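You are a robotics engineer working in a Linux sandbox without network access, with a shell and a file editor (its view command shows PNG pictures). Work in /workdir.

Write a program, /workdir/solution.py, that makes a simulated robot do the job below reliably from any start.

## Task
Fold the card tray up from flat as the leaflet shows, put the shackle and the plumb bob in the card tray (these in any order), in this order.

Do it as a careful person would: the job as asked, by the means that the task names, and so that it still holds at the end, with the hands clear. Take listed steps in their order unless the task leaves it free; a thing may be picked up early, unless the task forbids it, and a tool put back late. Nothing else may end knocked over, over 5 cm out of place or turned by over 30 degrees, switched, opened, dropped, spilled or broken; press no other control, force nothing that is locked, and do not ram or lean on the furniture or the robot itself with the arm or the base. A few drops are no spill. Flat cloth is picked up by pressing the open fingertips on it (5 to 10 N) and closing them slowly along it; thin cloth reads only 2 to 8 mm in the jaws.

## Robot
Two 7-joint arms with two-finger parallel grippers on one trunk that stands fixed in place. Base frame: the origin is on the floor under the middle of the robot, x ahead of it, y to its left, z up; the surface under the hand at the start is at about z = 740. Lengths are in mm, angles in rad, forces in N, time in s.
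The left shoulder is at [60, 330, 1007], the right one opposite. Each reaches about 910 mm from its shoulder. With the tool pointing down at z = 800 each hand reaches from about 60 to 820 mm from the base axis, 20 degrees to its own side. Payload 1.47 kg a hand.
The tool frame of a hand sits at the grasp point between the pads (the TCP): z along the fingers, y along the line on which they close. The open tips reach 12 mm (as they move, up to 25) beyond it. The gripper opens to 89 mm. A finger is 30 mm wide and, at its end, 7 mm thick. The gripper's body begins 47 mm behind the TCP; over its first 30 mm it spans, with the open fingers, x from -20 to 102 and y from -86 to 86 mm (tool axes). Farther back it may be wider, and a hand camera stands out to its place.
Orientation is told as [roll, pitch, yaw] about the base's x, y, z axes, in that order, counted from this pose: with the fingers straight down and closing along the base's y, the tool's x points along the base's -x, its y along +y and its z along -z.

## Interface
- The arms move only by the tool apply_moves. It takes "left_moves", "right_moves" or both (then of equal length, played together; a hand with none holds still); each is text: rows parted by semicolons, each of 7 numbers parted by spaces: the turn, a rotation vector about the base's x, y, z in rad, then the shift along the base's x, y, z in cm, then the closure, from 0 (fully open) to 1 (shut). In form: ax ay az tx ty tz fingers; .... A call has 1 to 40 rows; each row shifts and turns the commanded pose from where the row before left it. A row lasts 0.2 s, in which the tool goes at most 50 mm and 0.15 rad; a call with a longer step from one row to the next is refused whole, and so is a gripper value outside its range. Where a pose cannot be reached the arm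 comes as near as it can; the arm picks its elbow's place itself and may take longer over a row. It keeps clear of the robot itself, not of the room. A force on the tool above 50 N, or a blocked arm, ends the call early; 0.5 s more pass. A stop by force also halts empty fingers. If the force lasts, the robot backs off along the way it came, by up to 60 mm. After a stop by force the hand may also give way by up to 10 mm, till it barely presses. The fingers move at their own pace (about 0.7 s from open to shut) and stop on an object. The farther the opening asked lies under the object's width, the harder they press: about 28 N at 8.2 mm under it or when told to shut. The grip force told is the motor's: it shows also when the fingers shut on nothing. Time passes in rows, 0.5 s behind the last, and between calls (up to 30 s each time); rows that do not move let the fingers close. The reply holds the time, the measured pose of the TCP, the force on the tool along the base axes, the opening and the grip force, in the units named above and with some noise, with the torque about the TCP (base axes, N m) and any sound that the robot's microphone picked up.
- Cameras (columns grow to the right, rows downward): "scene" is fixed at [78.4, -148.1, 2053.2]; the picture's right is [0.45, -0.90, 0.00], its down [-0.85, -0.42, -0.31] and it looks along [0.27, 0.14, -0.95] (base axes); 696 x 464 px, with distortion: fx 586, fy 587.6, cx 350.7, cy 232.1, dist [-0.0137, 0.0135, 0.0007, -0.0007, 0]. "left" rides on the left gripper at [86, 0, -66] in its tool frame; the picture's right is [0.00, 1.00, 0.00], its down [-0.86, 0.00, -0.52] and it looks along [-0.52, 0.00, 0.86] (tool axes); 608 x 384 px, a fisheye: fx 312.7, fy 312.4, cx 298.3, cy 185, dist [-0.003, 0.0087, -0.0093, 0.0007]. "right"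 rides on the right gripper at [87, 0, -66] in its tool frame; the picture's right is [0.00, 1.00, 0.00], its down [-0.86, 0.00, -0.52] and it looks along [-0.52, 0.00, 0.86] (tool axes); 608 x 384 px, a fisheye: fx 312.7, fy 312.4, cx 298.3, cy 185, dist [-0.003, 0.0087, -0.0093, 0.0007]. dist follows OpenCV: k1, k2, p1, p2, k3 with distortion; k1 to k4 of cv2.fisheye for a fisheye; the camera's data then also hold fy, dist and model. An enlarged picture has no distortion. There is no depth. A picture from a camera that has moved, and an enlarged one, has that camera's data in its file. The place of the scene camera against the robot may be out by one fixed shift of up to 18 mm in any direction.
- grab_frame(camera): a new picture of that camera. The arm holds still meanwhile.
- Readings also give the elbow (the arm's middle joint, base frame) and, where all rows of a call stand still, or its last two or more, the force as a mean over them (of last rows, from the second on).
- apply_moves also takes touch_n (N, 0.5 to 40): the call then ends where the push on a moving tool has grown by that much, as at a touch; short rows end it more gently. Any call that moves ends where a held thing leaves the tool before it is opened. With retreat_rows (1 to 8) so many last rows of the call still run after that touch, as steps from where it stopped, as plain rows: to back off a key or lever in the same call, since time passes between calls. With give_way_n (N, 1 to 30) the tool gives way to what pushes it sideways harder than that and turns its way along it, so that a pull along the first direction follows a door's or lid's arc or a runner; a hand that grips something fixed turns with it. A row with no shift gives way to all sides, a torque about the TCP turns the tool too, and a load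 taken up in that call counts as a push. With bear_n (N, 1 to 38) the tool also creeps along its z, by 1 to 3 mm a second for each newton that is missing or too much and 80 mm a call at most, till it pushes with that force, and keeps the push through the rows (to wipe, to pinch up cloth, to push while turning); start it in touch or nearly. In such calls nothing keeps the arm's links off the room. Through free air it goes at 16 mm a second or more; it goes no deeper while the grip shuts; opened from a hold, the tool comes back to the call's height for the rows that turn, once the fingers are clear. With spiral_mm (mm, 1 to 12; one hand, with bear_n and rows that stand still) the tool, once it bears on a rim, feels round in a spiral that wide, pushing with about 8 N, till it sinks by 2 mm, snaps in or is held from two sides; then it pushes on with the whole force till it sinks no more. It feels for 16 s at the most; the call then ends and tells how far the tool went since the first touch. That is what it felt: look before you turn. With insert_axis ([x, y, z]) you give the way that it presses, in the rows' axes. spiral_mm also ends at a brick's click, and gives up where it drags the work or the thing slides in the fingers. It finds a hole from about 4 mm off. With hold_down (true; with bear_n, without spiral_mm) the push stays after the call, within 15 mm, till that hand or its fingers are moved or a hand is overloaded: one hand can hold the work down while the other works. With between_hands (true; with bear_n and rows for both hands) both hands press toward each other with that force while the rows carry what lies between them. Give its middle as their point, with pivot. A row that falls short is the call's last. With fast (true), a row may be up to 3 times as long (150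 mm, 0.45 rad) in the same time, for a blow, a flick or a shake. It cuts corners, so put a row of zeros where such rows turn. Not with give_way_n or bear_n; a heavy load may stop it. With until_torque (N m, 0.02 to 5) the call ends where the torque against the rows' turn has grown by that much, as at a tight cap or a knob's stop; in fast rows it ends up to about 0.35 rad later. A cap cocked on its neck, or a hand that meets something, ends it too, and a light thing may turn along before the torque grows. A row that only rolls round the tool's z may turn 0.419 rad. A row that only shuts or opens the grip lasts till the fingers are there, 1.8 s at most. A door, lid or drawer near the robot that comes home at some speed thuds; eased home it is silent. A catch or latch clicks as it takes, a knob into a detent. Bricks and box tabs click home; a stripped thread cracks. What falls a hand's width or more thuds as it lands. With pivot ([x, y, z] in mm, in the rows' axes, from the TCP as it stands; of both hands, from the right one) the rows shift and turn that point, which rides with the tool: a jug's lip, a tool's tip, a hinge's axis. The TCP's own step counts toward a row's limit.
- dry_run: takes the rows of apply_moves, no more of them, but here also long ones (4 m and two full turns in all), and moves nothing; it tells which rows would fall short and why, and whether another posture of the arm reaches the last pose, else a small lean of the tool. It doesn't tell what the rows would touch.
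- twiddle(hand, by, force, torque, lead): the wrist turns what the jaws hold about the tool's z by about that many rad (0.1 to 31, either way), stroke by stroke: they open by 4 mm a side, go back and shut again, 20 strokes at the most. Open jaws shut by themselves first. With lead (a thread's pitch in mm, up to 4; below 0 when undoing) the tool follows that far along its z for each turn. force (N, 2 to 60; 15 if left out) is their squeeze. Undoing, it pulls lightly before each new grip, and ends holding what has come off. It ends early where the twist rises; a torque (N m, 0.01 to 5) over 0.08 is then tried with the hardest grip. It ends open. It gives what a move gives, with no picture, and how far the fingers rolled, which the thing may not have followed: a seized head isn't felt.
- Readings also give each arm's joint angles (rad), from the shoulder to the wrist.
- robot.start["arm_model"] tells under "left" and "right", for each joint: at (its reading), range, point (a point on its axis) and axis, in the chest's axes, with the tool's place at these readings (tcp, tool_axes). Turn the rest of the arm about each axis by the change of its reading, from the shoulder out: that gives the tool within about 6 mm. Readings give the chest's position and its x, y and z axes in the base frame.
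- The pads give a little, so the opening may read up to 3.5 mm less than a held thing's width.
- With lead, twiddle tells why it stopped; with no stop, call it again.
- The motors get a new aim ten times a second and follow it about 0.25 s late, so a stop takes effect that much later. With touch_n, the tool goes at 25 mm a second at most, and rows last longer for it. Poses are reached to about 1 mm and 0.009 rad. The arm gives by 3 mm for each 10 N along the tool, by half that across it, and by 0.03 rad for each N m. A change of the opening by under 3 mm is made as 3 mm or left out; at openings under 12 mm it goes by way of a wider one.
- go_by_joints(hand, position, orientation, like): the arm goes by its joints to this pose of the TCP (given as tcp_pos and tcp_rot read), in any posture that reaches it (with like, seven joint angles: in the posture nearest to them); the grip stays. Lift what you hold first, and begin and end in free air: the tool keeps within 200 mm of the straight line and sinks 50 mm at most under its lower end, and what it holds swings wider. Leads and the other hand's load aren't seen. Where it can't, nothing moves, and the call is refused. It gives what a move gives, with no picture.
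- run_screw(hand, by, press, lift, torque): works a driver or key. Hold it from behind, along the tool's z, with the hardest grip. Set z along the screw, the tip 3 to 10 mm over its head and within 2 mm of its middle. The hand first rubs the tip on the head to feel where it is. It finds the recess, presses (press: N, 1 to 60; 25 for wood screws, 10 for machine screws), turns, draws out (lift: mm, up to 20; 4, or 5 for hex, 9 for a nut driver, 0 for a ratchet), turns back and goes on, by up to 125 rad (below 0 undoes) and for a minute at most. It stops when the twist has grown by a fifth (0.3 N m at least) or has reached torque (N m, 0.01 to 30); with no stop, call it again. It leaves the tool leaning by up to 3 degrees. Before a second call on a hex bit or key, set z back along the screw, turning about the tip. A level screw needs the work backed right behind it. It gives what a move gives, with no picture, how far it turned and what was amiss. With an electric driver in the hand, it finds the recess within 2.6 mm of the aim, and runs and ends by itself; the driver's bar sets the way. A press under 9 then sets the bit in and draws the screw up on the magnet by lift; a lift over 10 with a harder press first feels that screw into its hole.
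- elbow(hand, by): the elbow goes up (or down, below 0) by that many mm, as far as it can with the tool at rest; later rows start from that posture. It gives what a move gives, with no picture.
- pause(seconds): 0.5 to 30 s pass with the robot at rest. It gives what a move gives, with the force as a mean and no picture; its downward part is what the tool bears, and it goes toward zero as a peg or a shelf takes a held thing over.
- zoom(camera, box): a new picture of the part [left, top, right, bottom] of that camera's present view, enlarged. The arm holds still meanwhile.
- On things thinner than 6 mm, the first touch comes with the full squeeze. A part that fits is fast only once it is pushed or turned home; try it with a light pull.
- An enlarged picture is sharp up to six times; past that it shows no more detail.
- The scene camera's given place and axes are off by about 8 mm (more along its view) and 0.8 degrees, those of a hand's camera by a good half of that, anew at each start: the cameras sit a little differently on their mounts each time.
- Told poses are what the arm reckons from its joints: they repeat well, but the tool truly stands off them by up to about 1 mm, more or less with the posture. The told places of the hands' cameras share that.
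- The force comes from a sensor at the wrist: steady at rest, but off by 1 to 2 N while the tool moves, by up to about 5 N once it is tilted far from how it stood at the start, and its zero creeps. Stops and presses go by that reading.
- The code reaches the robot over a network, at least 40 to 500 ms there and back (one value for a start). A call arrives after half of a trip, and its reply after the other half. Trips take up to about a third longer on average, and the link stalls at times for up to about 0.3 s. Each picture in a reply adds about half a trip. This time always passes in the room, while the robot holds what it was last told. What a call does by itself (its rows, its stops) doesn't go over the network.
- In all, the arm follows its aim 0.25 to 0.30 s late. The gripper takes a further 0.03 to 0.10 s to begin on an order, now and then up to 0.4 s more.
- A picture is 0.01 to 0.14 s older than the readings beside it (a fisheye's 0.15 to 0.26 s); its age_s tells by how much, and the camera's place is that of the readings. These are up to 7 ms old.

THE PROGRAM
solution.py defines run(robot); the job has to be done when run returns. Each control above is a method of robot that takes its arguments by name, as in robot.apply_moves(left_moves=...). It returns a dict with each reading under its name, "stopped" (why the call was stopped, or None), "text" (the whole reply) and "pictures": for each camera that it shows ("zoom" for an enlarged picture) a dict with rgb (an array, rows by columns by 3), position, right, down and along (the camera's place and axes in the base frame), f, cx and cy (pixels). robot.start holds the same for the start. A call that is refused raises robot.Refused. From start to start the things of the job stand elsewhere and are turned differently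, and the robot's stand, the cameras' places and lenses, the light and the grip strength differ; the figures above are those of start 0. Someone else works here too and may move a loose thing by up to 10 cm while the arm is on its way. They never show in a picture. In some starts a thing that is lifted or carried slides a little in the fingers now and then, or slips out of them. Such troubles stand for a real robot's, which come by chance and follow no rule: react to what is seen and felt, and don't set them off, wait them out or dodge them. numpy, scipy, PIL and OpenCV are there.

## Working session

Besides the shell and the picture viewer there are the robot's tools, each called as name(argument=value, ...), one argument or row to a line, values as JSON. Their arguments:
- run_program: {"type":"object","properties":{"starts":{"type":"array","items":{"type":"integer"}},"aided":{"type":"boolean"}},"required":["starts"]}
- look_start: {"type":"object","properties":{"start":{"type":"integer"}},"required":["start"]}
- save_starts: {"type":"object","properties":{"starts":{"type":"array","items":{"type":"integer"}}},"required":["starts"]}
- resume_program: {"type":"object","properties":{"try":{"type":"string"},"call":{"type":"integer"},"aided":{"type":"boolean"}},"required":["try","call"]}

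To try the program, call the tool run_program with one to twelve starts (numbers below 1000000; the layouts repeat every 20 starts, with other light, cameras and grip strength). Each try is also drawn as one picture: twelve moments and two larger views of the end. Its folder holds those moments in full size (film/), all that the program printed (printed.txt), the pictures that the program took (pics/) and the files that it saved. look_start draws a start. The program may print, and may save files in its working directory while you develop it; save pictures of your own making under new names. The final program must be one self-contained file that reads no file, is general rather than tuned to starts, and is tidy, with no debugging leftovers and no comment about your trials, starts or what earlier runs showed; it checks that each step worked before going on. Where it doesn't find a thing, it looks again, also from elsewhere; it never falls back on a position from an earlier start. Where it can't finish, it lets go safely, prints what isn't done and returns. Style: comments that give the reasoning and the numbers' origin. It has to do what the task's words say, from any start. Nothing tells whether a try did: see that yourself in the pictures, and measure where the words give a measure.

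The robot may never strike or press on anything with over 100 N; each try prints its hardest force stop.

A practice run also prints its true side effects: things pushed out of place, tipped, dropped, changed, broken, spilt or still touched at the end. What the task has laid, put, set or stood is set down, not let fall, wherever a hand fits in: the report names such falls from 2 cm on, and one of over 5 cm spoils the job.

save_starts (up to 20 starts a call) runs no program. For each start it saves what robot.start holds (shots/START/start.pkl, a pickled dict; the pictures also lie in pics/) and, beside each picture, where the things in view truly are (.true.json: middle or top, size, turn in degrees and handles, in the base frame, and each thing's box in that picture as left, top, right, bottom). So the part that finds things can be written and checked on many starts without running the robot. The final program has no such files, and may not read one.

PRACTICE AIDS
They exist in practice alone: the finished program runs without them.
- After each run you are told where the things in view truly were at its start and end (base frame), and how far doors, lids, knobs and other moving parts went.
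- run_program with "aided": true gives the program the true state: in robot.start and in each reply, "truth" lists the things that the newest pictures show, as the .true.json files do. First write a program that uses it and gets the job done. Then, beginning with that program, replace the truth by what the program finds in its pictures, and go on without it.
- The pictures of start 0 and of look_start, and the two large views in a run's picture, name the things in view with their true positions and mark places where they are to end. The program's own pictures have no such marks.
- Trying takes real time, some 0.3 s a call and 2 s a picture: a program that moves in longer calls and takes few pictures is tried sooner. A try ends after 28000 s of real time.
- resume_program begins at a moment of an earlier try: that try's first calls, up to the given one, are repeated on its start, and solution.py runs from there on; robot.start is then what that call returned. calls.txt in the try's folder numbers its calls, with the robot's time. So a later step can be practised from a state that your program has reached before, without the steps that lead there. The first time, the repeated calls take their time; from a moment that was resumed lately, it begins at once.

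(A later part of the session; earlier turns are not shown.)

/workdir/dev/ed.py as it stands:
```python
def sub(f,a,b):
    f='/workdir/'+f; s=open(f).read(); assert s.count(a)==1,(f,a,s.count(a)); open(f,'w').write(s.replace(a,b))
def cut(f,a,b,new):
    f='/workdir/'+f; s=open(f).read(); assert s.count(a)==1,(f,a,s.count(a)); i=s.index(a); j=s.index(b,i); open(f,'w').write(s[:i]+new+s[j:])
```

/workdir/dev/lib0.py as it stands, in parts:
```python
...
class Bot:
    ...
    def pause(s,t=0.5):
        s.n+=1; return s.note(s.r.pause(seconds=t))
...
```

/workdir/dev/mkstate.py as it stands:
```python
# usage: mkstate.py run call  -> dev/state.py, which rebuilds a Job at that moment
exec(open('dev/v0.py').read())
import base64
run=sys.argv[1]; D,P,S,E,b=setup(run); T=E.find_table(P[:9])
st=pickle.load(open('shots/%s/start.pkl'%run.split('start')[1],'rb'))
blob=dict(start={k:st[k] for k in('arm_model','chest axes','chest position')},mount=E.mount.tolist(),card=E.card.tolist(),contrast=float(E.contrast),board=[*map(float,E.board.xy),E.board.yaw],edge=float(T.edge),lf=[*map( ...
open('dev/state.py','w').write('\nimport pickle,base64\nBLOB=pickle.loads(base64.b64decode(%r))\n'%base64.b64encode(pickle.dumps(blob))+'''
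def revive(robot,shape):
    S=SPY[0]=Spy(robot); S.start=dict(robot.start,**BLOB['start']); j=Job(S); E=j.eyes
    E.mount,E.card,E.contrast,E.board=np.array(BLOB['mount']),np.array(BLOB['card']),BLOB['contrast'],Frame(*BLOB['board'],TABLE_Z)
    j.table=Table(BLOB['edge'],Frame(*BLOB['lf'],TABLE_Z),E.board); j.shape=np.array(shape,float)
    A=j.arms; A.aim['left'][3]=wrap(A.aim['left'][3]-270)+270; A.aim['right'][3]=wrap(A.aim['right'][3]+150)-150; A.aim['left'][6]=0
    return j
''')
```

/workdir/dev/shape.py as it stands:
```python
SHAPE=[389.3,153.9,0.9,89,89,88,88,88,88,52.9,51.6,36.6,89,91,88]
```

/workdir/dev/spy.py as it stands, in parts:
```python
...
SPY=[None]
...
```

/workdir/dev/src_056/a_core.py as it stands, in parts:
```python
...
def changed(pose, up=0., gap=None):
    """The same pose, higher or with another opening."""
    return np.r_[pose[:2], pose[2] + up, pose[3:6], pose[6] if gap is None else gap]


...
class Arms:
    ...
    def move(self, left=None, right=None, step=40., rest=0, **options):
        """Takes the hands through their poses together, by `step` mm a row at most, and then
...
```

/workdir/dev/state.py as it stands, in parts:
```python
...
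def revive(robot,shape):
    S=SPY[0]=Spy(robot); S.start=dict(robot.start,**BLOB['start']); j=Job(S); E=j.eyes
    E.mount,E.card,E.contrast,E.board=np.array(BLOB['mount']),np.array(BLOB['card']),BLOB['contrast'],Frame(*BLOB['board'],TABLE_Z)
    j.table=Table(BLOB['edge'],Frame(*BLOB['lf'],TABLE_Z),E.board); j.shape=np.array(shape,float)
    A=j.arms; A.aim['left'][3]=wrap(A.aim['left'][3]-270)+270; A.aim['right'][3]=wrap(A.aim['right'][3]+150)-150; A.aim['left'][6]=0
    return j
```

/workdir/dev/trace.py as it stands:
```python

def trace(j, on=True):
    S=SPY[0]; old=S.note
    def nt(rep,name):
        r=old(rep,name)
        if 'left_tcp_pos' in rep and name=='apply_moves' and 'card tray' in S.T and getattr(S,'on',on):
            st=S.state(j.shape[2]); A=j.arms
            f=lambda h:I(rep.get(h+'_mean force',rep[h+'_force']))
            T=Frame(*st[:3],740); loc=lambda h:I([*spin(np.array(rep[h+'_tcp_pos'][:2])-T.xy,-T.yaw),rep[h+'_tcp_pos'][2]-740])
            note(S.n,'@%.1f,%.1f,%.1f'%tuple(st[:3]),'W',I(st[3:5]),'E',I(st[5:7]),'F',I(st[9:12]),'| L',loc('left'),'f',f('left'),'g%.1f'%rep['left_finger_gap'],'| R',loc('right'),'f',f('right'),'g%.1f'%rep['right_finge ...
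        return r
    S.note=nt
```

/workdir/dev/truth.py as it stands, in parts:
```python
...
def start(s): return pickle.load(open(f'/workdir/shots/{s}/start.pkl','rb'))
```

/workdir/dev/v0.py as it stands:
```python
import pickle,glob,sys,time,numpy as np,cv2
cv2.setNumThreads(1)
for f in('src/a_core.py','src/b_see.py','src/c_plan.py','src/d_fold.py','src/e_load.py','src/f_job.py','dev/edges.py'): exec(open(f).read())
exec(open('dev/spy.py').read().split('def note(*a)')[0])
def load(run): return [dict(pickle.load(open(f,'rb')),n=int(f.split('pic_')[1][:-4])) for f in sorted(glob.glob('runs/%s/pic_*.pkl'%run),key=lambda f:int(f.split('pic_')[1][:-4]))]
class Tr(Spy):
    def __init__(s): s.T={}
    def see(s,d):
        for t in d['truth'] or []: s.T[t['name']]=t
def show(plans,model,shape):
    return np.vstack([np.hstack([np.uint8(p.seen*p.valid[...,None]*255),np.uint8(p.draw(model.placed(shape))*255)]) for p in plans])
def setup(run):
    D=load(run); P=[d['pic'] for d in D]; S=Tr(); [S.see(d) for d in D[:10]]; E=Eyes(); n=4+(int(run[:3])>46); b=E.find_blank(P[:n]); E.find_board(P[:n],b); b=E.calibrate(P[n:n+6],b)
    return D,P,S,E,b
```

resume_program(
  try="067_start204",
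  call=357,
  aided=true,
)

```text
start 204: the program ran to its end; ended at 789 s after 48 calls; force stops 0; side effects: none; picture: runs/071_start204/film.png
truly, at the start (base frame, mm): card tray middle [434.0, 123.0, 741.0], turned 94.0 degrees; shackle middle [490.0, -125.0, 759.0], turned 20.0 degrees; card tray inside top [430.0, 123.0, 743.0], turned 94.0 degrees; plumb bob middle [529.0, -227.0, 761.0], turned 100.0 degrees; card tray right outer wall middle [426.0, 236.0, 741.0], turned to 0.0 degrees (shut 90.0, open 0.0); card tray right wall top middle [424.0, 263.0, 741.0], turned to -0.0 degrees (shut 90.0, open 0.0); card tray right inner wall middle [422.0, 290.0, 741.0], turned to -0.0 degrees (shut 90.0, open 0.0); card tray right front ear middle [505.0, 238.0, 741.0], turned to -0.0 degrees (shut 90.0, open 0.0); card tray right back ear middle [347.0, 227.0, 741.0], turned to -0.0 degrees (shut 90.0, open 0.0); leaflet middle [654.0, 265.0, 873.0], turned -85.0 degrees; card tray front wall middle [515.0, 129.0, 741.0], turned to -0.0 degrees (shut 90.0, open 0.0); goods board middle [509.0, -175.0, 744.0], turned 20.0 degrees; card tray back wall middle [354.0, 118.0, 741.0], turned to -0.0 degrees (shut 90.0, open 0.0); card tray left inner wall middle [446.0, -43.0, 741.0], turned to -0.0 degrees (shut 90.0, open 0.0); card tray left wall top middle [444.0, -16.0, 741.0], turned to -0.0 degrees (shut 90.0, open 0.0); card tray left outer wall middle [442.0, 11.0, 741.0], turned to 0.0 degrees (shut 90.0, open 0.0)
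truly, at the end (base frame, mm): card tray middle [390.0, 153.0, 741.0], turned -90.0 degrees; shackle middle [490.0, -125.0, 759.0], turned 20.0 degrees; card tray inside top [394.0, 153.0, 743.0], turned -90.0 degrees; plumb bob middle [529.0, -227.0, 761.0], turned 100.0 degrees; card tray right wall top middle [390.0, 68.0, 789.0], turned to 92.0 degrees (shut 90.0, open 0.0); card tray right back ear middle [422.0, 68.0, 764.0], turned to 89.5 degrees (shut 90.0, open 0.0); card tray right outer wall middle [390.0, 65.0, 766.0], turned to 89.4 degrees (shut 90.0, open 0.0); card tray right inner wall middle [390.0, 72.0, 766.0], turned to 87.2 degrees (shut 90.0, open 0.0); card tray back wall middle [446.0, 153.0, 766.0], turned to 89.4 degrees (shut 90.0, open 0.0); card tray front wall middle [333.0, 153.0, 766.0], turned to 89.4 degrees (shut 90.0, open 0.0); card tray left wall top middle [389.0, 238.0, 789.0], turned to 90.8 degrees (shut 90.0, open 0.0); card tray left inner wall middle [389.0, 235.0, 766.0], turned to 88.4 degrees (shut 90.0, open 0.0); card tray left outer wall middle [389.0, 242.0, 766.0], turned to 89.4 degrees (shut 90.0, open 0.0); goods board middle [509.0, -175.0, 744.0], turned 20.0 degrees; leaflet middle [654.0, 265.0, 873.0], turned -85.0 degrees
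truly, parts that move: card tray right outer wall turns from 90 (shut) to 0 (open) degrees: 0 at the start, 0 to 90.7 on the way, 89.4 at the end; card tray right wall top turns from 90 (shut) to 0 (open) degrees: -0 at the start, -0 to 98.2 on the way, 92 at the end; card tray right inner wall turns from 90 (shut) to 0 (open) degrees: -0 at the start, -0 to 109.7 on the way, 87.2 at the end; card tray right front ear turns from 90 (shut) to 0 (open) degrees: -0 at the start, -0 to 90.2 on the way, 89.5 at the end; card tray right back ear turns from 90 (shut) to 0 (open) degrees: -0 at the start, -0 to 90.2 on the way, 89.5 at the end; card tray front wall turns from 90 (shut) to 0 (open) degrees: -0 at the start, -0 to 89.4 on the way, 89.4 at the end; card tray back wall turns from 90 (shut) to 0 (open) degrees: -0 at the start, -0 to 89.4 on the way, 89.4 at the end; card tray left inner wall turns from 90 (shut) to 0 (open) degrees: -0 at the start, -0 to 88.4 on the way, 88.4 at the end
89.0,155.0,0.2 W 89,89 E 89,89 F 89,97,61 | L -1,48,28 f -2,1,14 g44.8 | R 1,-79,39 f 1,3,-2 g23.2  
22 @389.0,154.0,0.2 W 89,89 E 89,89 F 88,88,76 | L -1,48,29 f -2,0,16 g45.2 | R 1,-80,43 f 1,4,-3 g20.5  
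23 @389.0,154.0,0.2 W 89,89 E 89,89 F 89,75,95 | L -1,48,29 f -3,-0,17 g45.2 | R 0,-82,46 f 2,5,-3 g15.6  
24 @389.0,154.0,0.2 W 89,89 E 90,90 F 90,70,108 | L -1,48,29 f -3,-1,19 g45.2 | R 1,-84,50 f 1,4,-4 g11.0  
25 @389.0,154.0,-0.0 W 89,89 E 90,90 F 90,70,108 | L -1,48,29 f -3,-3,19 g45.2 | R 0,-84,50 f 2,8,-6 g11.0  
26 @390.0,153.0,0.2 W 89,89 E 90,90 F 90,70,110 | L -1,49,28 f -2,-3,15 g44.8 | R -0,-85,41 f 0,2,-2 g9.5  
27 @390.0,153.0,0.2 W 89,89 E 90,90 F 90,71,110 | L -1,49,28 f -1,-3,14 g44.8 | R -0,-85,41 f -2,0,6 g9.5  
28 @390.0,153.0,0.2 W 89,89 E 90,90 F 90,76,105 | L -1,49,28 f -1,-3,14 g44.8 | R -0,-85,40 f -5,-3,13 g9.5  
29 @390.0,153.0,0.2 W 89,89 E 90,90 F 90,80,100 | L -1,49,28 f -1,-3,14 g44.8 | R 0,-85,39 f -6,-4,16 g9.5  CLICK
30 @390.0,153.0,0.2 W 89,89 E 90,90 F 90,80,100 | L -1,49,28 f -2,-3,15 g44.8 | R 0,-85,39 f 1,4,-1 g9.5  
31 @390.0,153.0,0.2 W 89,89 E 90,90 F 90,80,99 | L -1,49,28 f -2,-3,14 g44.8 | R 0,-86,39 f -0,-0,0 g33.4  
32 @390.0,153.0,0.2 W 89,89 E 90,90 F 90,80,99 | L -1,49,28 f -2,-3,14 g44.8 | R -1,-86,100 f -0,-0,1 g33.4  
square
33 @390.0,153.0,0.2 W 89,89 E 90,90 F 90,80,99 | L -1,49,28 f -2,-3,14 g44.8 | R 1,-84,98 f 0,-0,0 g0.0  
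34 @390.0,153.0,0.2 W 89,89 E 90,90 F 90,80,99 | L -1,49,28 f -2,-3,15 g44.8 | R 1,-84,83 f 0,-0,0 g0.0  
35 @390.0,153.0,0.2 W 89,89 E 90,90 F 90,80,99 | L -1,49,28 f -1,-3,14 g44.8 | R 1,-83,76 f -1,-1,4 g0.0  
36 @390.0,153.0,0.2 W 89,89 E 90,90 F 91,87,93 | L -1,49,28 f -1,-3,14 g44.8 | R 1,-82,75 f -5,-5,15 g0.0  
37 @390.0,153.0,0.2 W 89,89 E 90,90 F 91,93,87 | L -1,49,28 f -1,-3,13 g44.8 | R 1,-82,74 f -7,-7,22 g0.0  
38 @390.0,153.0,0.2 W 89,89 E 90,90 F 91,93,87 | L -1,49,28 f -3,2,14 g44.8 | R 1,-82,74 f -7,-8,24 g0.0  
39 @390.0,153.0,0.2 W 89,89 E 90,90 F 89,92,87 | L -2,49,67 f 0,-0,-1 g43.7 | R 1,-84,93 f 0,-0,1 g0.0 stopped in row 3 (left hand): th 
40 @390.0,153.0,0.2 W 89,89 E 90,90 F 89,92,87 | L -1,48,151 f -1,0,-0 g43.7 | R 1,-83,150 f -0,-0,1 g0.0  
41 @390.0,153.0,0.2 W 89,89 E 90,90 F 89,92,87 | L -29,302,229 f -0,1,-1 g0.0 | R 1,-83,150 f 0,-0,0 g0.0  
42 @390.0,153.0,0.2 W 89,89 E 90,90 F 89,92,87 | L -29,302,229 f -0,-0,-1 g0.0 | R 1,-83,150 f 0,-0,0 g88.9  
48 look @389,153,1 W89,89 E88,88 F91,70,84 | err [-0.5  0.   0.5] W89,89 E90,90 F89,92,87
```

```bash
cd /workdir && sed -n 6,24p runs/071_start204/notes.txt; sed -n '/    def raise_wall/,/def pin_for_end/p' src/d_fold.py | tail -14; cat dev/ed.py >/dev/null
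```

```text
ridge
6 @389.0,155.0,0.2 W 89,89 E 87,88 F 51,54,33 | L -1,48,28 f -1,1,14 g44.8 | R 1,-178,130 f 0,-0,0 g0.0  
7 @389.0,155.0,0.2 W 89,89 E 87,88 F 51,54,33 | L -1,48,28 f -1,1,14 g44.8 | R 3,-167,59 f 0,-0,0 g0.0  
8 @389.0,155.0,0.2 W 89,89 E 89,89 F 87,92,33 | L -1,48,28 f -1,1,14 g44.8 | R 2,-84,75 f -2,-1,10 g0.0  
9 @389.0,155.0,0.2 W 89,89 E 87,88 F 51,54,33 | L -1,48,28 f -2,2,14 g44.8 | R 2,-168,93 f -0,0,0 g0.0  
roll
10 @389.0,155.0,0.2 W 89,89 E 87,88 F 51,54,33 | L -1,48,28 f -1,1,14 g44.8 | R 3,-166,87 f -0,-0,0 g47.9  
11 @389.0,155.0,0.2 W 89,89 E 87,88 F 51,54,33 | L -1,48,28 f -2,1,14 g44.8 | R 2,-141,70 f -0,-0,0 g47.9  
12 @389.0,155.0,0.2 W 89,89 E 87,88 F 63,58,33 | L -1,48,28 f -1,1,14 g44.8 | R 1,-116,71 f 0,-1,1 g47.9  
13 @389.0,155.0,0.2 W 89,89 E 87,88 F 66,62,35 | L -1,48,28 f -1,1,14 g44.8 | R 1,-101,70 f -0,-1,1 g47.9  
14 @389.0,155.0,0.2 W 89,89 E 88,88 F 74,59,35 | L -1,48,28 f -2,1,14 g44.8 | R 1,-92,70 f 1,-1,1 g48.3  
15 @389.0,155.0,0.2 W 89,89 E 89,89 F 81,57,34 | L -1,48,28 f -1,1,14 g44.8 | R 1,-84,69 f -1,-1,0 g48.3  
16 @389.0,155.0,0.2 W 89,89 E 89,89 F 84,64,36 | L -1,48,28 f -1,1,14 g44.8 | R 0,-79,67 f -0,-1,1 g45.2  
17 @389.0,155.0,0.2 W 89,89 E 89,89 F 84,75,42 | L -1,48,28 f -2,1,14 g44.8 | R 1,-76,60 f 0,-1,1 g41.4  
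18 @389.0,155.0,0.2 W 89,89 E 89,89 F 86,85,46 | L -1,48,28 f -2,1,14 g44.8 | R 1,-77,54 f -0,-1,2 g35.0  
19 @389.0,155.0,0.2 W 89,89 E 89,89 F 89,98,57 | L -1,48,28 f -2,1,14 g44.8 | R 1,-77,36 f 0,0,2 g27.0  
latch
20 @389.0,155.0,0.2 W 89,89 E 89,89 F 89,98,60 | L -1,48,28 f -2,1,14 g44.8 | R 1,-78,36 f 1,0,-1 g24.7  
21 @389.0,155.0,0.2 W 89,89 E 89,89 F 89,97,61 | L -1,48,28 f -2,1,14 g44.8 | R 1,-79,39 f 1,3,-2 g23.2  

        if side == FAR:
            self.pin('right', tray, -14, -5, WALL_YAW, (-24, 0))
            self.come_over(worker, tray, finger(114, 13))
        else:
            self.come_over(worker, tray, finger(114, 13))
            self.pin('left', tray, 14, 5, LEFT_YAW, (10, 22))
        self.arms.move(**{worker: finger(114, 13)}, step=25)
        self.arms.move(**{worker: [turned(angle) for angle in (25, 40, 55, 70, 85, 100, 115, 130, 145, 150)]}, step=8)
        self.arms.move(**{worker: self.arms.aim[worker]}, rest=75, bear_n=20)      # for 15 s
        self.arms.move(**{worker: [turned(140), turned(120), finger(56, 42), finger(75, 48), finger(80, 90)]}, step=10)
        self.let_go(tray)

    def pin_for_end(self, tray, force=30.):
```

```bash
cd /workdir && python3 dev/mkstate2.py 067_start212 && cp dev/state.py dev/state212.py && cat > dev/r7.py <<'E'

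def run(robot):
    j=revive(robot,[400,190,0,95,20,0,0,0,0,0,0,0,0,0,0]); trace(j); A=j.arms
    print(robot.start['text'])
    r=SPY[0].pause(seconds=0.5); print(r['text'])
E
./mkd dev/state.py dev/trace.py dev/r7.py
```

```text
[1.484807517450523, -1.0792338766547624, 0.9213615394141224, 0.33932869581071345, 0.08852146489098651, -0.17744307841511328] 191.0 [569.6977270087104, 219.04830885446833, 12.0] [420.610553523772, -168.86023881531028, 21.31983501648881]
```

resume_program(
  try="067_start212",
  call=142,
  aided=true,
)

```text
start 212: the program ran to its end; ended at 320 s after 1 calls; force stops 0; side effects: card tray is still touched; card tray front is still touched; picture: runs/072_start212/film.png
truly, at the start (base frame, mm): card tray middle [402.0, 146.0, 741.0], turned -49.0 degrees; shackle middle [398.0, -118.0, 759.0], turned 21.0 degrees; card tray inside top [405.0, 149.0, 743.0], turned -49.0 degrees; plumb bob middle [438.0, -219.0, 761.0], turned 101.0 degrees; goods board middle [418.0, -168.0, 744.0], turned 21.0 degrees; card tray left back ear middle [390.0, 281.0, 741.0], turned to 0.0 degrees (shut 90.0, open 0.0); card tray left outer wall middle [328.0, 231.0, 741.0], turned to 0.0 degrees (shut 90.0, open 0.0); card tray back wall middle [463.0, 199.0, 741.0], turned to -0.0 degrees (shut 90.0, open 0.0); card tray left wall top middle [310.0, 252.0, 741.0], turned to -0.0 degrees (shut 90.0, open 0.0); card tray left inner wall middle [293.0, 272.0, 741.0], turned to -0.0 degrees (shut 90.0, open 0.0); card tray left front ear middle [270.0, 177.0, 741.0], turned to -0.0 degrees (shut 90.0, open 0.0); leaflet middle [663.0, 239.0, 873.0], turned -78.0 degrees; card tray front wall middle [341.0, 94.0, 741.0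], turned to -0.0 degrees (shut 90.0, open 0.0); card tray right back ear middle [533.0, 115.0, 741.0], turned to -0.0 degrees (shut 90.0, open 0.0); card tray right front ear middle [413.0, 12.0, 741.0], turned to -0.0 degrees (shut 90.0, open 0.0); card tray right outer wall middle [475.0, 61.0, 741.0], turned to 0.0 degrees (shut 90.0, open 0.0)
truly, at the end (base frame, mm): card tray middle [384.0, 199.0, 741.0], turned -82.0 degrees; shackle middle [398.0, -118.0, 759.0], turned 21.0 degrees; card tray inside top [388.0, 199.0, 743.0], turned -82.0 degrees; plumb bob middle [438.0, -219.0, 761.0], turned 101.0 degrees; card tray front wall middle [347.0, 193.0, 756.0], turned to 141.7 degrees (shut 90.0, open 0.0); card tray back wall middle [438.0, 206.0, 766.0], turned to 95.5 degrees (shut 90.0, open 0.0); card tray left back ear middle [440.0, 311.0, 766.0], turned to -43.1 degrees (shut 90.0, open 0.0); card tray left outer wall middle [368.0, 310.0, 742.0], turned to 0.0 degrees (shut 90.0, open 0.0); card tray right front ear middle [357.0, 85.0, 761.0], turned to -14.8 degrees (shut 90.0, open 0.0); card tray left front ear middle [326.0, 300.0, 761.0], turned to -14.8 degrees (shut 90.0, open 0.0); card tray right outer wall middle [400.0, 87.0, 742.0], turned to 0.1 degrees (shut 90.0, open 0.0); card tray right back ear middle [469.0, 107.0, 766.0], turned to -43.1 degrees (shut 90.0, open 0.0); card tray left wall top middle [364.0, 337.0, 742.0], turned to -0.0 degrees (shut 90.0, open 0.0); card tray right wall top middle [404.0, 60.0, 742.0], turned to -0.0 degrees (shut 90.0, open 0.0); card tray left inner wall middle [360.0, 364.0, 742.0], turned to -0.0 degrees (shut 90.0, open 0.0); card tray right inner wall middle [408.0, 34.0, 742.0], turned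 to -0.0 degrees (shut 90.0, open 0.0)
truly, parts that move: card tray left back ear turns from 90 (shut) to 0 (open) degrees: 0 at the start, -76.1 to 0.1 on the way, -43.1 at the end; card tray left outer wall turns from 90 (shut) to 0 (open) degrees: 0 at the start, 0 to 2.4 on the way, 0 at the end; card tray back wall turns from 90 (shut) to 0 (open) degrees: -0 at the start, -0 to 159.7 on the way, 95.5 at the end; card tray left wall top turns from 90 (shut) to 0 (open) degrees: -0 at the start, -0 to -0 on the way, -0 at the end; card tray left inner wall turns from 90 (shut) to 0 (open) degrees: -0 at the start, -0 to -0 on the way, -0 at the end; card tray left front ear turns from 90 (shut) to 0 (open) degrees: -0 at the start, -14.8 to 0.3 on the way, -14.8 at the end; card tray front wall turns from 90 (shut) to 0 (open) degrees: -0 at the start, -0 to 141.7 on the way, 141.7 at the end; card tray right back ear turns from 90 (shut) to 0 (open) degrees: -0 at the start, -76.1 to 0.1 on the way, -43.1 at the end
t: 318.9
left_tcp_pos: [399.8, 216.2, 769.8]
left_tcp_rot: [-0.173, -0.38, -1.4]
left_force: [-1.2, -1.1, 22.6]
left_ft_torque: [0.06, 0.17, 0.0]
left_finger_gap: 0.0
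left_grip_force: 21.3
left_joint angles: [0.07, 0.119, 0.091, 2.578, 0.733, 0.627, 1.229]
left_elbow: [146.0, 319.0, 1292.1]
right_tcp_pos: [338.4, 187.5, 786.6]
right_tcp_rot: [0.476, 0.234, -1.372]
right_force: [-7.8, -6.9, 9.5]
right_ft_torque: [-0.17, 0.19, -0.08]
right_finger_gap: 0.0
right_grip_force: 22.9
right_joint angles: [1.009, 0.497, 0.045, 2.056, -1.164, 0.248, 0.426]
right_elbow: [157.1, -171.0, 1239.1]
right joints allow a turn about the tool's z of: [4.363, -3.491]
chest position: [-0.7, -0.2, 1007.0]
chest axes: [[1.0, 0.0, 0.0006], [0.0, 1.0, 0.0004], [-0.0006, -0.0004, 1.0]]
t: 320.3
left_tcp_pos: [399.9, 216.2, 769.8]
left_tcp_rot: [-0.173, -0.38, -1.4]
left_force: [-1.0, -0.9, 22.8]
left_mean force: [-1.03, -1.06, 22.7]
left_ft_torque: [0.05, 0.19, -0.01]
left_finger_gap: 0.0
left_grip_force: 21.5
left_joint angles: [0.07, 0.119, 0.091, 2.578, 0.733, 0.627, 1.229]
left_elbow: [146.0, 319.0, 1292.1]
right_tcp_pos: [339.3, 187.5, 785.8]
right_tcp_rot: [0.476, 0.234, -1.372]
right_force: [-6.7, -5.9, 7.9]
right_mean force: [-6.87, -6.08, 8.12]
right_ft_torque: [-0.15, 0.2, -0.07]
right_finger_gap: 0.0
right_grip_force: 22.5
right_joint angles: [1.009, 0.501, 0.044, 2.054, -1.166, 0.246, 0.428]
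right_elbow: [158.0, -171.2, 1238.9]
chest position: [-0.6, -0.2, 1007.0]
chest axes: [[1.0, 0.0, 0.0006], [0.0, 1.0, 0.0004], [-0.0006, -0.0004, 1.0]]
```

```bash
cd /workdir && cat > dev/r7.py <<'E'

def run(robot):
    j=revive(robot,[384,199,8,95,20,0,0,0,0,0,0,0,0,0,0]); trace(j); A=j.arms; A.aim['right'][6]=0
    try:
        A.move(right=A.aim['right'],rest=10,bear_n=20)
    except Failed as e: print(e)
    print(A.reading['text'])
    print(open('notes.txt').read())
E
./mkd dev/state.py dev/trace.py dev/r7.py
```

```text
(no output)
```

resume_program(
  try="067_start212",
  call=142,
  aided=true,
)

```text
start 212: the program ran to its end; ended at 320 s after 1 calls; force stops 1, the hardest at 50 N; side effects: card tray is still touched; card tray front is still touched; picture: runs/073_start212/film.png
truly, at the start (base frame, mm): card tray middle [402.0, 146.0, 741.0], turned -49.0 degrees; shackle middle [398.0, -118.0, 759.0], turned 21.0 degrees; card tray inside top [405.0, 149.0, 743.0], turned -49.0 degrees; plumb bob middle [438.0, -219.0, 761.0], turned 101.0 degrees; goods board middle [418.0, -168.0, 744.0], turned 21.0 degrees; card tray left back ear middle [390.0, 281.0, 741.0], turned to 0.0 degrees (shut 90.0, open 0.0); card tray left outer wall middle [328.0, 231.0, 741.0], turned to 0.0 degrees (shut 90.0, open 0.0); card tray back wall middle [463.0, 199.0, 741.0], turned to -0.0 degrees (shut 90.0, open 0.0); card tray left wall top middle [310.0, 252.0, 741.0], turned to -0.0 degrees (shut 90.0, open 0.0); card tray left inner wall middle [293.0, 272.0, 741.0], turned to -0.0 degrees (shut 90.0, open 0.0); card tray left front ear middle [270.0, 177.0, 741.0], turned to -0.0 degrees (shut 90.0, open 0.0); leaflet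 middle [663.0, 239.0, 873.0], turned -78.0 degrees; card tray front wall middle [341.0, 94.0, 741.0], turned to -0.0 degrees (shut 90.0, open 0.0); card tray right back ear middle [533.0, 115.0, 741.0], turned to -0.0 degrees (shut 90.0, open 0.0); card tray right front ear middle [413.0, 12.0, 741.0], turned to -0.0 degrees (shut 90.0, open 0.0); card tray right outer wall middle [475.0, 61.0, 741.0], turned to 0.0 degrees (shut 90.0, open 0.0)
truly, at the end (base frame, mm): card tray middle [386.0, 200.0, 741.0], turned -82.0 degrees; shackle middle [398.0, -118.0, 759.0], turned 21.0 degrees; card tray inside top [390.0, 200.0, 743.0], turned -82.0 degrees; plumb bob middle [438.0, -219.0, 761.0], turned 101.0 degrees; card tray front wall middle [348.0, 194.0, 758.0], turned to 137.1 degrees (shut 90.0, open 0.0); card tray back wall middle [440.0, 208.0, 766.0], turned to 95.4 degrees (shut 90.0, open 0.0); card tray left back ear middle [442.0, 312.0, 766.0], turned to -43.1 degrees (shut 90.0, open 0.0); card tray left outer wall middle [370.0, 311.0, 742.0], turned to 0.1 degrees (shut 90.0, open 0.0); card tray right front ear middle [360.0, 86.0, 759.0], turned to -7.2 degrees (shut 90.0, open 0.0); card tray left front ear middle [329.0, 302.0, 759.0], turned to -7.2 degrees (shut 90.0, open 0.0); card tray right outer wall middle [402.0, 89.0, 742.0], turned to 0.1 degrees (shut 90.0, open 0.0); card tray left wall top middle [366.0, 338.0, 742.0], turned to -0.0 degrees (shut 90.0, open 0.0); card tray right back ear middle [471.0, 108.0, 766.0], turned to -43.1 degrees (shut 90.0, open 0.0); card tray right wall top middle [406.0, 61.0, 742.0], turned to -0.0 degrees (shut 90.0, open 0.0); card tray left inner wall middle [362.0, 365.0, 742.0], turned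 to -0.0 degrees (shut 90.0, open 0.0); card tray right inner wall middle [410.0, 35.0, 742.0], turned to -0.0 degrees (shut 90.0, open 0.0)
truly, parts that move: card tray left back ear turns from 90 (shut) to 0 (open) degrees: 0 at the start, -43.1 to 0 on the way, -43.1 at the end; card tray left outer wall turns from 90 (shut) to 0 (open) degrees: 0 at the start, 0 to 0.1 on the way, 0.1 at the end; card tray back wall turns from 90 (shut) to 0 (open) degrees: -0 at the start, -0 to 95.5 on the way, 95.4 at the end; card tray left wall top turns from 90 (shut) to 0 (open) degrees: -0 at the start, -0 to -0 on the way, -0 at the end; card tray left inner wall turns from 90 (shut) to 0 (open) degrees: -0 at the start, -0 to -0 on the way, -0 at the end; card tray left front ear turns from 90 (shut) to 0 (open) degrees: -0 at the start, -8.1 to -0 on the way, -7.2 at the end; card tray front wall turns from 90 (shut) to 0 (open) degrees: -0 at the start, -0 to 139.4 on the way, 137.1 at the end; card tray right back ear turns from 90 (shut) to 0 (open) degrees: -0 at the start, -43.1 to -0 on the way, -43.1 at the end
stopped in row 3 (left hand): the force on the tool passed its limit at 50 N (the readings are from after the stop); the commanded pose is now the measured one
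t: 320.3
left_tcp_pos: [400.7, 217.7, 770.5]
left_tcp_rot: [-0.169, -0.375, -1.4]
left_force: [0.5, 0.9, 2.0]
left_mean force: [-1.02, -0.47, 23.51]
left_ft_torque: [0.03, 0.04, -0.02]
left_finger_gap: 0.0
left_grip_force: 22.4
left_joint angles: [0.07, 0.115, 0.089, 2.578, 0.724, 0.625, 1.237]
left_elbow: [144.8, 319.1, 1292.1]
right_tcp_pos: [339.3, 188.7, 787.7]
right_tcp_rot: [0.478, 0.234, -1.372]
right_force: [-1.7, -1.9, 4.3]
right_mean force: [-7.73, -7.84, 10.19]
right_ft_torque: [0.0, 0.12, 0.03]
right_finger_gap: 0.0
right_grip_force: 22.8
right_joint angles: [1.009, 0.497, 0.047, 2.053, -1.162, 0.253, 0.424]
right_elbow: [156.9, -171.1, 1239.9]
right joints allow a turn about the tool's z of: [4.363, -3.491]
chest position: [-0.2, 0.1, 1007.0]
chest axes: [[1.0, 0.0, 0.0002], [0.0, 1.0, 0.0], [-0.0002, 0.0, 1.0]]
stops so far: 1, the hardest at 50 N
stopped in row 3 (left hand): the force on the tool passed its limit at 50 N (the readings are from after the stop); the commanded pose is now the measured one
1 @386.0,200.0,8.2 W 95,137 E -43,-8 F 0,-0,-0 | L 17,15,30 f -1,-0,24 g0.0 | R -48,-4,48 f -8,-8,10 g0.0 stopped in row 3 (left hand): th
```

```bash
cd /workdir && cat > dev/r7.py <<'E'

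def run(robot):
    j=revive(robot,[384,199,8,95,20,0,0,0,0,0,0,0,0,0,0]); trace(j); A=j.arms; A.aim['right'][6]=0
    # the left hand's aim lies under the surface; only relative moves are used here
    S=SPY[0]
    try:
        A.move(left=changed(A.aim['left'],DZ),step=3,rest=3)
        for i in range(3): A.move(right=A.aim['right'],rest=10,bear_n=20,**OPT)
    except Failed as e: print(e)
    print(open('notes.txt').read())
E
echo "DZ=2.5; OPT={}" > dev/shape.py; ./mkd dev/state.py dev/trace.py dev/shape.py dev/r7.py
```

```text
(no output)
```

resume_program(
  try="067_start212",
  call=142,
  aided=true,
)

```text
start 212: the program ran to its end; ended at 330 s after 4 calls; force stops 0; side effects: card tray is still touched; card tray front is still touched; picture: runs/074_start212/film.png
truly, at the start (base frame, mm): card tray middle [402.0, 146.0, 741.0], turned -49.0 degrees; shackle middle [398.0, -118.0, 759.0], turned 21.0 degrees; card tray inside top [405.0, 149.0, 743.0], turned -49.0 degrees; plumb bob middle [438.0, -219.0, 761.0], turned 101.0 degrees; goods board middle [418.0, -168.0, 744.0], turned 21.0 degrees; card tray left back ear middle [390.0, 281.0, 741.0], turned to 0.0 degrees (shut 90.0, open 0.0); card tray left outer wall middle [328.0, 231.0, 741.0], turned to 0.0 degrees (shut 90.0, open 0.0); card tray back wall middle [463.0, 199.0, 741.0], turned to -0.0 degrees (shut 90.0, open 0.0); card tray left wall top middle [310.0, 252.0, 741.0], turned to -0.0 degrees (shut 90.0, open 0.0); card tray left inner wall middle [293.0, 272.0, 741.0], turned to -0.0 degrees (shut 90.0, open 0.0); card tray left front ear middle [270.0, 177.0, 741.0], turned to -0.0 degrees (shut 90.0, open 0.0); leaflet middle [663.0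, 239.0, 873.0], turned -78.0 degrees; card tray front wall middle [341.0, 94.0, 741.0], turned to -0.0 degrees (shut 90.0, open 0.0); card tray right back ear middle [533.0, 115.0, 741.0], turned to -0.0 degrees (shut 90.0, open 0.0); card tray right front ear middle [413.0, 12.0, 741.0], turned to -0.0 degrees (shut 90.0, open 0.0); card tray right outer wall middle [475.0, 61.0, 741.0], turned to 0.0 degrees (shut 90.0, open 0.0)
truly, at the end (base frame, mm): card tray middle [385.0, 199.0, 741.0], turned -82.0 degrees; shackle middle [398.0, -118.0, 759.0], turned 21.0 degrees; card tray inside top [389.0, 200.0, 743.0], turned -82.0 degrees; plumb bob middle [438.0, -219.0, 761.0], turned 101.0 degrees; card tray front wall middle [352.0, 195.0, 750.0], turned to 159.6 degrees (shut 90.0, open 0.0); card tray back wall middle [439.0, 207.0, 766.0], turned to 95.4 degrees (shut 90.0, open 0.0); card tray right front ear middle [355.0, 103.0, 772.0], turned to -74.5 degrees (shut 90.0, open 0.0); card tray left front ear middle [329.0, 284.0, 772.0], turned to -74.5 degrees (shut 90.0, open 0.0); card tray left back ear middle [441.0, 311.0, 766.0], turned to -43.1 degrees (shut 90.0, open 0.0); card tray left outer wall middle [369.0, 311.0, 742.0], turned to 0.1 degrees (shut 90.0, open 0.0); card tray right outer wall middle [401.0, 88.0, 742.0], turned to 0.1 degrees (shut 90.0, open 0.0); card tray left wall top middle [365.0, 338.0, 742.0], turned to -0.0 degrees (shut 90.0, open 0.0); card tray right back ear middle [470.0, 108.0, 766.0], turned to -43.1 degrees (shut 90.0, open 0.0); card tray right wall top middle [405.0, 61.0, 742.0], turned to -0.0 degrees (shut 90.0, open 0.0); card tray left inner wall middle [362.0, 364.0, 742.0], turned to -0.0 degrees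 (shut 90.0, open 0.0); card tray right inner wall middle [409.0, 34.0, 742.0], turned to -0.0 degrees (shut 90.0, open 0.0)
truly, parts that move: card tray left back ear turns from 90 (shut) to 0 (open) degrees: 0 at the start, -43.1 to 0 on the way, -43.1 at the end; card tray left outer wall turns from 90 (shut) to 0 (open) degrees: 0 at the start, 0 to 0.1 on the way, 0.1 at the end; card tray back wall turns from 90 (shut) to 0 (open) degrees: -0 at the start, -0 to 95.5 on the way, 95.4 at the end; card tray left wall top turns from 90 (shut) to 0 (open) degrees: -0 at the start, -0 to -0 on the way, -0 at the end; card tray left inner wall turns from 90 (shut) to 0 (open) degrees: -0 at the start, -0 to -0 on the way, -0 at the end; card tray left front ear turns from 90 (shut) to 0 (open) degrees: -0 at the start, -74.5 to -0 on the way, -74.5 at the end; card tray front wall turns from 90 (shut) to 0 (open) degrees: -0 at the start, -0 to 159.6 on the way, 159.6 at the end; card tray right back ear turns from 90 (shut) to 0 (open) degrees: -0 at the start, -43.1 to -0 on the way, -43.1 at the end
1 @384.0,199.0,8.2 W 96,142 E -43,-15 F 0,-0,-0 | L 18,15,30 f 1,-1,17 g0.0 | R -46,-5,46 f -7,-6,8 g0.0  
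2 @385.0,199.0,8.1 W 95,148 E -43,-31 F 0,-0,-0 | L 18,16,30 f 1,1,17 g0.0 | R -44,-4,43 f -8,-10,14 g0.0  
3 @385.0,199.0,8.1 W 95,158 E -43,-69 F 0,-0,-0 | L 18,16,30 f 1,1,17 g0.0 | R -41,-4,38 f -7,-10,14 g0.0  
4 @385.0,199.0,8.1 W 95,160 E -43,-74 F 0,-0,-0 | L 18,16,30 f 1,1,16 g0.0 | R -40,-2,38 f -7,-11,16 g0.0
```

```bash
cd /workdir && echo "DZ=-2.5; OPT={}" > dev/shape.py; ./mkd dev/state.py dev/trace.py dev/shape.py dev/r7.py
```

```text
(no output)
```

resume_program(
  try="067_start212",
  call=142,
  aided=true,
)

```text
start 212: the program ran to its end; ended at 330 s after 4 calls; force stops 0; side effects: card tray is still touched; card tray front is still touched; picture: runs/075_start212/film.png
truly, at the start (base frame, mm): card tray middle [402.0, 146.0, 741.0], turned -49.0 degrees; shackle middle [398.0, -118.0, 759.0], turned 21.0 degrees; card tray inside top [405.0, 149.0, 743.0], turned -49.0 degrees; plumb bob middle [438.0, -219.0, 761.0], turned 101.0 degrees; goods board middle [418.0, -168.0, 744.0], turned 21.0 degrees; card tray left back ear middle [390.0, 281.0, 741.0], turned to 0.0 degrees (shut 90.0, open 0.0); card tray left outer wall middle [328.0, 231.0, 741.0], turned to 0.0 degrees (shut 90.0, open 0.0); card tray back wall middle [463.0, 199.0, 741.0], turned to -0.0 degrees (shut 90.0, open 0.0); card tray left wall top middle [310.0, 252.0, 741.0], turned to -0.0 degrees (shut 90.0, open 0.0); card tray left inner wall middle [293.0, 272.0, 741.0], turned to -0.0 degrees (shut 90.0, open 0.0); card tray left front ear middle [270.0, 177.0, 741.0], turned to -0.0 degrees (shut 90.0, open 0.0); leaflet middle [663.0, 239.0, 873.0], turned -78.0 degrees; card tray front wall middle [341.0, 94.0, 741.0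], turned to -0.0 degrees (shut 90.0, open 0.0); card tray right back ear middle [533.0, 115.0, 741.0], turned to -0.0 degrees (shut 90.0, open 0.0); card tray right front ear middle [413.0, 12.0, 741.0], turned to -0.0 degrees (shut 90.0, open 0.0); card tray right outer wall middle [475.0, 61.0, 741.0], turned to 0.0 degrees (shut 90.0, open 0.0)
truly, at the end (base frame, mm): card tray middle [384.0, 199.0, 741.0], turned -82.0 degrees; shackle middle [398.0, -118.0, 759.0], turned 21.0 degrees; card tray inside top [388.0, 199.0, 743.0], turned -82.0 degrees; plumb bob middle [438.0, -219.0, 761.0], turned 101.0 degrees; card tray front wall middle [351.0, 194.0, 750.0], turned to 159.6 degrees (shut 90.0, open 0.0); card tray back wall middle [438.0, 207.0, 766.0], turned to 95.5 degrees (shut 90.0, open 0.0); card tray right front ear middle [354.0, 102.0, 772.0], turned to -74.8 degrees (shut 90.0, open 0.0); card tray left front ear middle [328.0, 283.0, 772.0], turned to -74.8 degrees (shut 90.0, open 0.0); card tray left back ear middle [440.0, 311.0, 766.0], turned to -43.1 degrees (shut 90.0, open 0.0); card tray left outer wall middle [368.0, 310.0, 742.0], turned to 0.0 degrees (shut 90.0, open 0.0); card tray right outer wall middle [400.0, 88.0, 742.0], turned to 0.1 degrees (shut 90.0, open 0.0); card tray right back ear middle [469.0, 107.0, 766.0], turned to -43.1 degrees (shut 90.0, open 0.0); card tray left wall top middle [364.0, 337.0, 742.0], turned to -0.0 degrees (shut 90.0, open 0.0); card tray right wall top middle [404.0, 60.0, 742.0], turned to -0.0 degrees (shut 90.0, open 0.0); card tray left inner wall middle [361.0, 364.0, 742.0], turned to -0.0 degrees (shut 90.0, open 0.0); card tray right inner wall middle [408.0, 34.0, 742.0], turned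 to -0.0 degrees (shut 90.0, open 0.0)
truly, parts that move: card tray left back ear turns from 90 (shut) to 0 (open) degrees: 0 at the start, -43.1 to 0 on the way, -43.1 at the end; card tray left outer wall turns from 90 (shut) to 0 (open) degrees: 0 at the start, 0 to 0 on the way, 0 at the end; card tray back wall turns from 90 (shut) to 0 (open) degrees: -0 at the start, -0 to 95.5 on the way, 95.5 at the end; card tray left wall top turns from 90 (shut) to 0 (open) degrees: -0 at the start, -0 to -0 on the way, -0 at the end; card tray left inner wall turns from 90 (shut) to 0 (open) degrees: -0 at the start, -0 to -0 on the way, -0 at the end; card tray left front ear turns from 90 (shut) to 0 (open) degrees: -0 at the start, -74.8 to -0 on the way, -74.8 at the end; card tray front wall turns from 90 (shut) to 0 (open) degrees: -0 at the start, -0 to 159.6 on the way, 159.6 at the end; card tray right back ear turns from 90 (shut) to 0 (open) degrees: -0 at the start, -43.1 to -0 on the way, -43.1 at the end
1 @384.0,199.0,8.2 W 96,142 E -43,-15 F 0,-0,-0 | L 18,15,30 f -3,-1,28 g0.0 | R -46,-5,45 f -7,-6,8 g0.0  
2 @384.0,199.0,8.1 W 96,148 E -43,-32 F 0,-0,-0 | L 18,15,30 f -2,-1,28 g0.0 | R -44,-5,43 f -9,-11,13 g0.0  
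3 @384.0,199.0,8.1 W 96,159 E -43,-71 F 0,-0,-0 | L 18,15,30 f -2,-1,28 g0.0 | R -41,-3,38 f -8,-10,13 g0.0  
4 @384.0,199.0,8.1 W 96,160 E -43,-75 F 0,-0,-0 | L 18,15,30 f -2,-1,27 g0.0 | R -40,-3,38 f -8,-11,16 g0.0
```

```bash
cd /workdir && echo "DZ=0; OPT={}" > dev/shape.py; ./mkd dev/state.py dev/trace.py dev/shape.py dev/r7.py
```

```text
(no output)
```

resume_program(
  try="067_start212",
  call=142,
  aided=true,
)

```text
start 212: the program ran to its end; ended at 330 s after 4 calls; force stops 0; side effects: card tray is still touched; card tray front is still touched; picture: runs/076_start212/film.png
truly, at the start (base frame, mm): card tray middle [402.0, 146.0, 741.0], turned -49.0 degrees; shackle middle [398.0, -118.0, 759.0], turned 21.0 degrees; card tray inside top [405.0, 149.0, 743.0], turned -49.0 degrees; plumb bob middle [438.0, -219.0, 761.0], turned 101.0 degrees; goods board middle [418.0, -168.0, 744.0], turned 21.0 degrees; card tray left back ear middle [390.0, 281.0, 741.0], turned to 0.0 degrees (shut 90.0, open 0.0); card tray left outer wall middle [328.0, 231.0, 741.0], turned to 0.0 degrees (shut 90.0, open 0.0); card tray back wall middle [463.0, 199.0, 741.0], turned to -0.0 degrees (shut 90.0, open 0.0); card tray left wall top middle [310.0, 252.0, 741.0], turned to -0.0 degrees (shut 90.0, open 0.0); card tray left inner wall middle [293.0, 272.0, 741.0], turned to -0.0 degrees (shut 90.0, open 0.0); card tray left front ear middle [270.0, 177.0, 741.0], turned to -0.0 degrees (shut 90.0, open 0.0); leaflet middle [663.0, 239.0, 873.0], turned -78.0 degrees; card tray front wall middle [341.0, 94.0, 741.0], turned to -0.0 degrees (shut 90.0, open 0.0); card tray right back ear middle [533.0, 115.0, 741.0],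 turned to -0.0 degrees (shut 90.0, open 0.0); card tray right front ear middle [413.0, 12.0, 741.0], turned to -0.0 degrees (shut 90.0, open 0.0); card tray right outer wall middle [475.0, 61.0, 741.0], turned to 0.0 degrees (shut 90.0, open 0.0)
truly, at the end (base frame, mm): card tray middle [385.0, 199.0, 741.0], turned -82.0 degrees; shackle middle [398.0, -118.0, 759.0], turned 21.0 degrees; card tray inside top [389.0, 200.0, 743.0], turned -82.0 degrees; plumb bob middle [438.0, -219.0, 761.0], turned 101.0 degrees; card tray front wall middle [351.0, 194.0, 750.0], turned to 159.6 degrees (shut 90.0, open 0.0); card tray back wall middle [439.0, 207.0, 766.0], turned to 95.4 degrees (shut 90.0, open 0.0); card tray right front ear middle [355.0, 103.0, 772.0], turned to -74.6 degrees (shut 90.0, open 0.0); card tray left front ear middle [329.0, 284.0, 772.0], turned to -74.6 degrees (shut 90.0, open 0.0); card tray left back ear middle [441.0, 311.0, 766.0], turned to -43.1 degrees (shut 90.0, open 0.0); card tray left outer wall middle [369.0, 311.0, 742.0], turned to 0.0 degrees (shut 90.0, open 0.0); card tray right outer wall middle [401.0, 88.0, 742.0], turned to 0.1 degrees (shut 90.0, open 0.0); card tray left wall top middle [365.0, 338.0, 742.0], turned to -0.0 degrees (shut 90.0, open 0.0); card tray right back ear middle [470.0, 108.0, 766.0], turned to -43.1 degrees (shut 90.0, open 0.0); card tray right wall top middle [405.0, 61.0, 742.0], turned to -0.0 degrees (shut 90.0, open 0.0); card tray left inner wall middle [361.0, 364.0, 742.0], turned to -0.0 degrees (shut 90.0, open 0.0); card tray right inner wall middle [409.0, 34.0, 742.0], turned to -0.0 degrees (shut 90.0, open 0.0)
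truly, parts that move: card tray left back ear turns from 90 (shut) to 0 (open) degrees: 0 at the start, -43.1 to 0 on the way, -43.1 at the end; card tray left outer wall turns from 90 (shut) to 0 (open) degrees: 0 at the start, 0 to 0 on the way, 0 at the end; card tray back wall turns from 90 (shut) to 0 (open) degrees: -0 at the start, -0 to 95.5 on the way, 95.4 at the end; card tray left wall top turns from 90 (shut) to 0 (open) degrees: -0 at the start, -0 to -0 on the way, -0 at the end; card tray left inner wall turns from 90 (shut) to 0 (open) degrees: -0 at the start, -0 to -0 on the way, -0 at the end; card tray left front ear turns from 90 (shut) to 0 (open) degrees: -0 at the start, -74.6 to -0 on the way, -74.6 at the end; card tray front wall turns from 90 (shut) to 0 (open) degrees: -0 at the start, -0 to 159.6 on the way, 159.6 at the end; card tray right back ear turns from 90 (shut) to 0 (open) degrees: -0 at the start, -43.1 to -0 on the way, -43.1 at the end
1 @384.0,199.0,8.2 W 96,142 E -43,-15 F 0,-0,-0 | L 18,15,30 f -1,-1,23 g0.0 | R -46,-5,46 f -7,-6,8 g0.0  
2 @385.0,199.0,8.1 W 95,148 E -43,-31 F 0,-0,-0 | L 18,16,30 f -0,-0,22 g0.0 | R -44,-4,43 f -9,-10,13 g0.0  
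3 @385.0,199.0,8.1 W 95,158 E -43,-69 F 0,-0,-0 | L 18,16,30 f 0,0,22 g0.0 | R -41,-3,38 f -8,-10,14 g0.0  
4 @385.0,199.0,8.1 W 95,160 E -43,-74 F 0,-0,-0 | L 18,16,30 f 0,0,22 g0.0 | R -40,-3,38 f -8,-10,15 g0.0
```

```bash
cd /workdir && cat > dev/r7.py <<'E'

def run(robot):
    j=revive(robot,[384,199,8,95,20,0,0,0,0,0,0,0,0,0,0]); trace(j); A=j.arms; A.aim['right'][6]=0
    S=SPY[0]
    try:
        A.move(right=A.aim['right'],rest=3)
        for i in range(1): A.move(right=A.aim['right'],rest=10,bear_n=20)
    except Failed as e: print(e)
    print(open('notes.txt').read())
E
./mkd dev/state.py dev/trace.py dev/r7.py
```

```text
(no output)
```

resume_program(
  try="067_start212",
  call=142,
  aided=true,
)

```text
start 212: the program ran to its end; ended at 324 s after 2 calls; force stops 0; side effects: card tray is still touched; card tray front is still touched; picture: runs/077_start212/film.png
truly, at the start (base frame, mm): card tray middle [402.0, 146.0, 741.0], turned -49.0 degrees; shackle middle [398.0, -118.0, 759.0], turned 21.0 degrees; card tray inside top [405.0, 149.0, 743.0], turned -49.0 degrees; plumb bob middle [438.0, -219.0, 761.0], turned 101.0 degrees; goods board middle [418.0, -168.0, 744.0], turned 21.0 degrees; card tray left back ear middle [390.0, 281.0, 741.0], turned to 0.0 degrees (shut 90.0, open 0.0); card tray left outer wall middle [328.0, 231.0, 741.0], turned to 0.0 degrees (shut 90.0, open 0.0); card tray back wall middle [463.0, 199.0, 741.0], turned to -0.0 degrees (shut 90.0, open 0.0); card tray left wall top middle [310.0, 252.0, 741.0], turned to -0.0 degrees (shut 90.0, open 0.0); card tray left inner wall middle [293.0, 272.0, 741.0], turned to -0.0 degrees (shut 90.0, open 0.0); card tray left front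 ear middle [270.0, 177.0, 741.0], turned to -0.0 degrees (shut 90.0, open 0.0); leaflet middle [663.0, 239.0, 873.0], turned -78.0 degrees; card tray front wall middle [341.0, 94.0, 741.0], turned to -0.0 degrees (shut 90.0, open 0.0); card tray right back ear middle [533.0, 115.0, 741.0], turned to -0.0 degrees (shut 90.0, open 0.0); card tray right front ear middle [413.0, 12.0, 741.0], turned to -0.0 degrees (shut 90.0, open 0.0); card tray right outer wall middle [475.0, 61.0, 741.0], turned to 0.0 degrees (shut 90.0, open 0.0)
truly, at the end (base frame, mm): card tray middle [385.0, 199.0, 741.0], turned -82.0 degrees; shackle middle [398.0, -118.0, 759.0], turned 21.0 degrees; card tray inside top [389.0, 200.0, 743.0], turned -82.0 degrees; plumb bob middle [438.0, -219.0, 761.0], turned 101.0 degrees; card tray front wall middle [349.0, 194.0, 754.0], turned to 148.5 degrees (shut 90.0, open 0.0); card tray back wall middle [438.0, 207.0, 766.0], turned to 95.4 degrees (shut 90.0, open 0.0); card tray right front ear middle [356.0, 89.0, 765.0], turned to -34.4 degrees (shut 90.0, open 0.0); card tray left back ear middle [440.0, 311.0, 766.0], turned to -43.1 degrees (shut 90.0, open 0.0); card tray left outer wall middle [369.0, 311.0, 742.0], turned to 0.0 degrees (shut 90.0, open 0.0); card tray left front ear middle [326.0, 297.0, 765.0], turned to -34.4 degrees (shut 90.0, open 0.0); card tray right outer wall middle [401.0, 88.0, 742.0], turned to 0.1 degrees (shut 90.0, open 0.0); card tray left wall top middle [365.0, 338.0, 742.0], turned to -0.0 degrees (shut 90.0, open 0.0); card tray right back ear middle [470.0, 108.0, 766.0], turned to -43.1 degrees (shut 90.0, open 0.0); card tray right wall top middle [405.0, 61.0, 742.0], turned to -0.0 degrees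 (shut 90.0, open 0.0); card tray left inner wall middle [361.0, 364.0, 742.0], turned to -0.0 degrees (shut 90.0, open 0.0); card tray right inner wall middle [409.0, 34.0, 742.0], turned to -0.0 degrees (shut 90.0, open 0.0)
truly, parts that move: card tray left back ear turns from 90 (shut) to 0 (open) degrees: 0 at the start, -43.1 to 0 on the way, -43.1 at the end; card tray left outer wall turns from 90 (shut) to 0 (open) degrees: 0 at the start, 0 to 0 on the way, 0 at the end; card tray back wall turns from 90 (shut) to 0 (open) degrees: -0 at the start, -0 to 95.5 on the way, 95.4 at the end; card tray left wall top turns from 90 (shut) to 0 (open) degrees: -0 at the start, -0 to -0 on the way, -0 at the end; card tray left inner wall turns from 90 (shut) to 0 (open) degrees: -0 at the start, -0 to -0 on the way, -0 at the end; card tray left front ear turns from 90 (shut) to 0 (open) degrees: -0 at the start, -34.4 to -0 on the way, -34.4 at the end; card tray front wall turns from 90 (shut) to 0 (open) degrees: -0 at the start, -0 to 148.5 on the way, 148.5 at the end; card tray right back ear turns from 90 (shut) to 0 (open) degrees: -0 at the start, -43.1 to -0 on the way, -43.1 at the end
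1 @384.0,199.0,8.2 W 96,142 E -43,-15 F 0,-0,-0 | L 18,15,30 f -1,-1,23 g0.0 | R -46,-5,46 f -7,-6,8 g0.0  
2 @385.0,199.0,8.1 W 95,148 E -43,-33 F 0,-0,-0 | L 18,16,30 f -0,-0,22 g0.0 | R -44,-4,42 f -9,-11,14 g0.0
```

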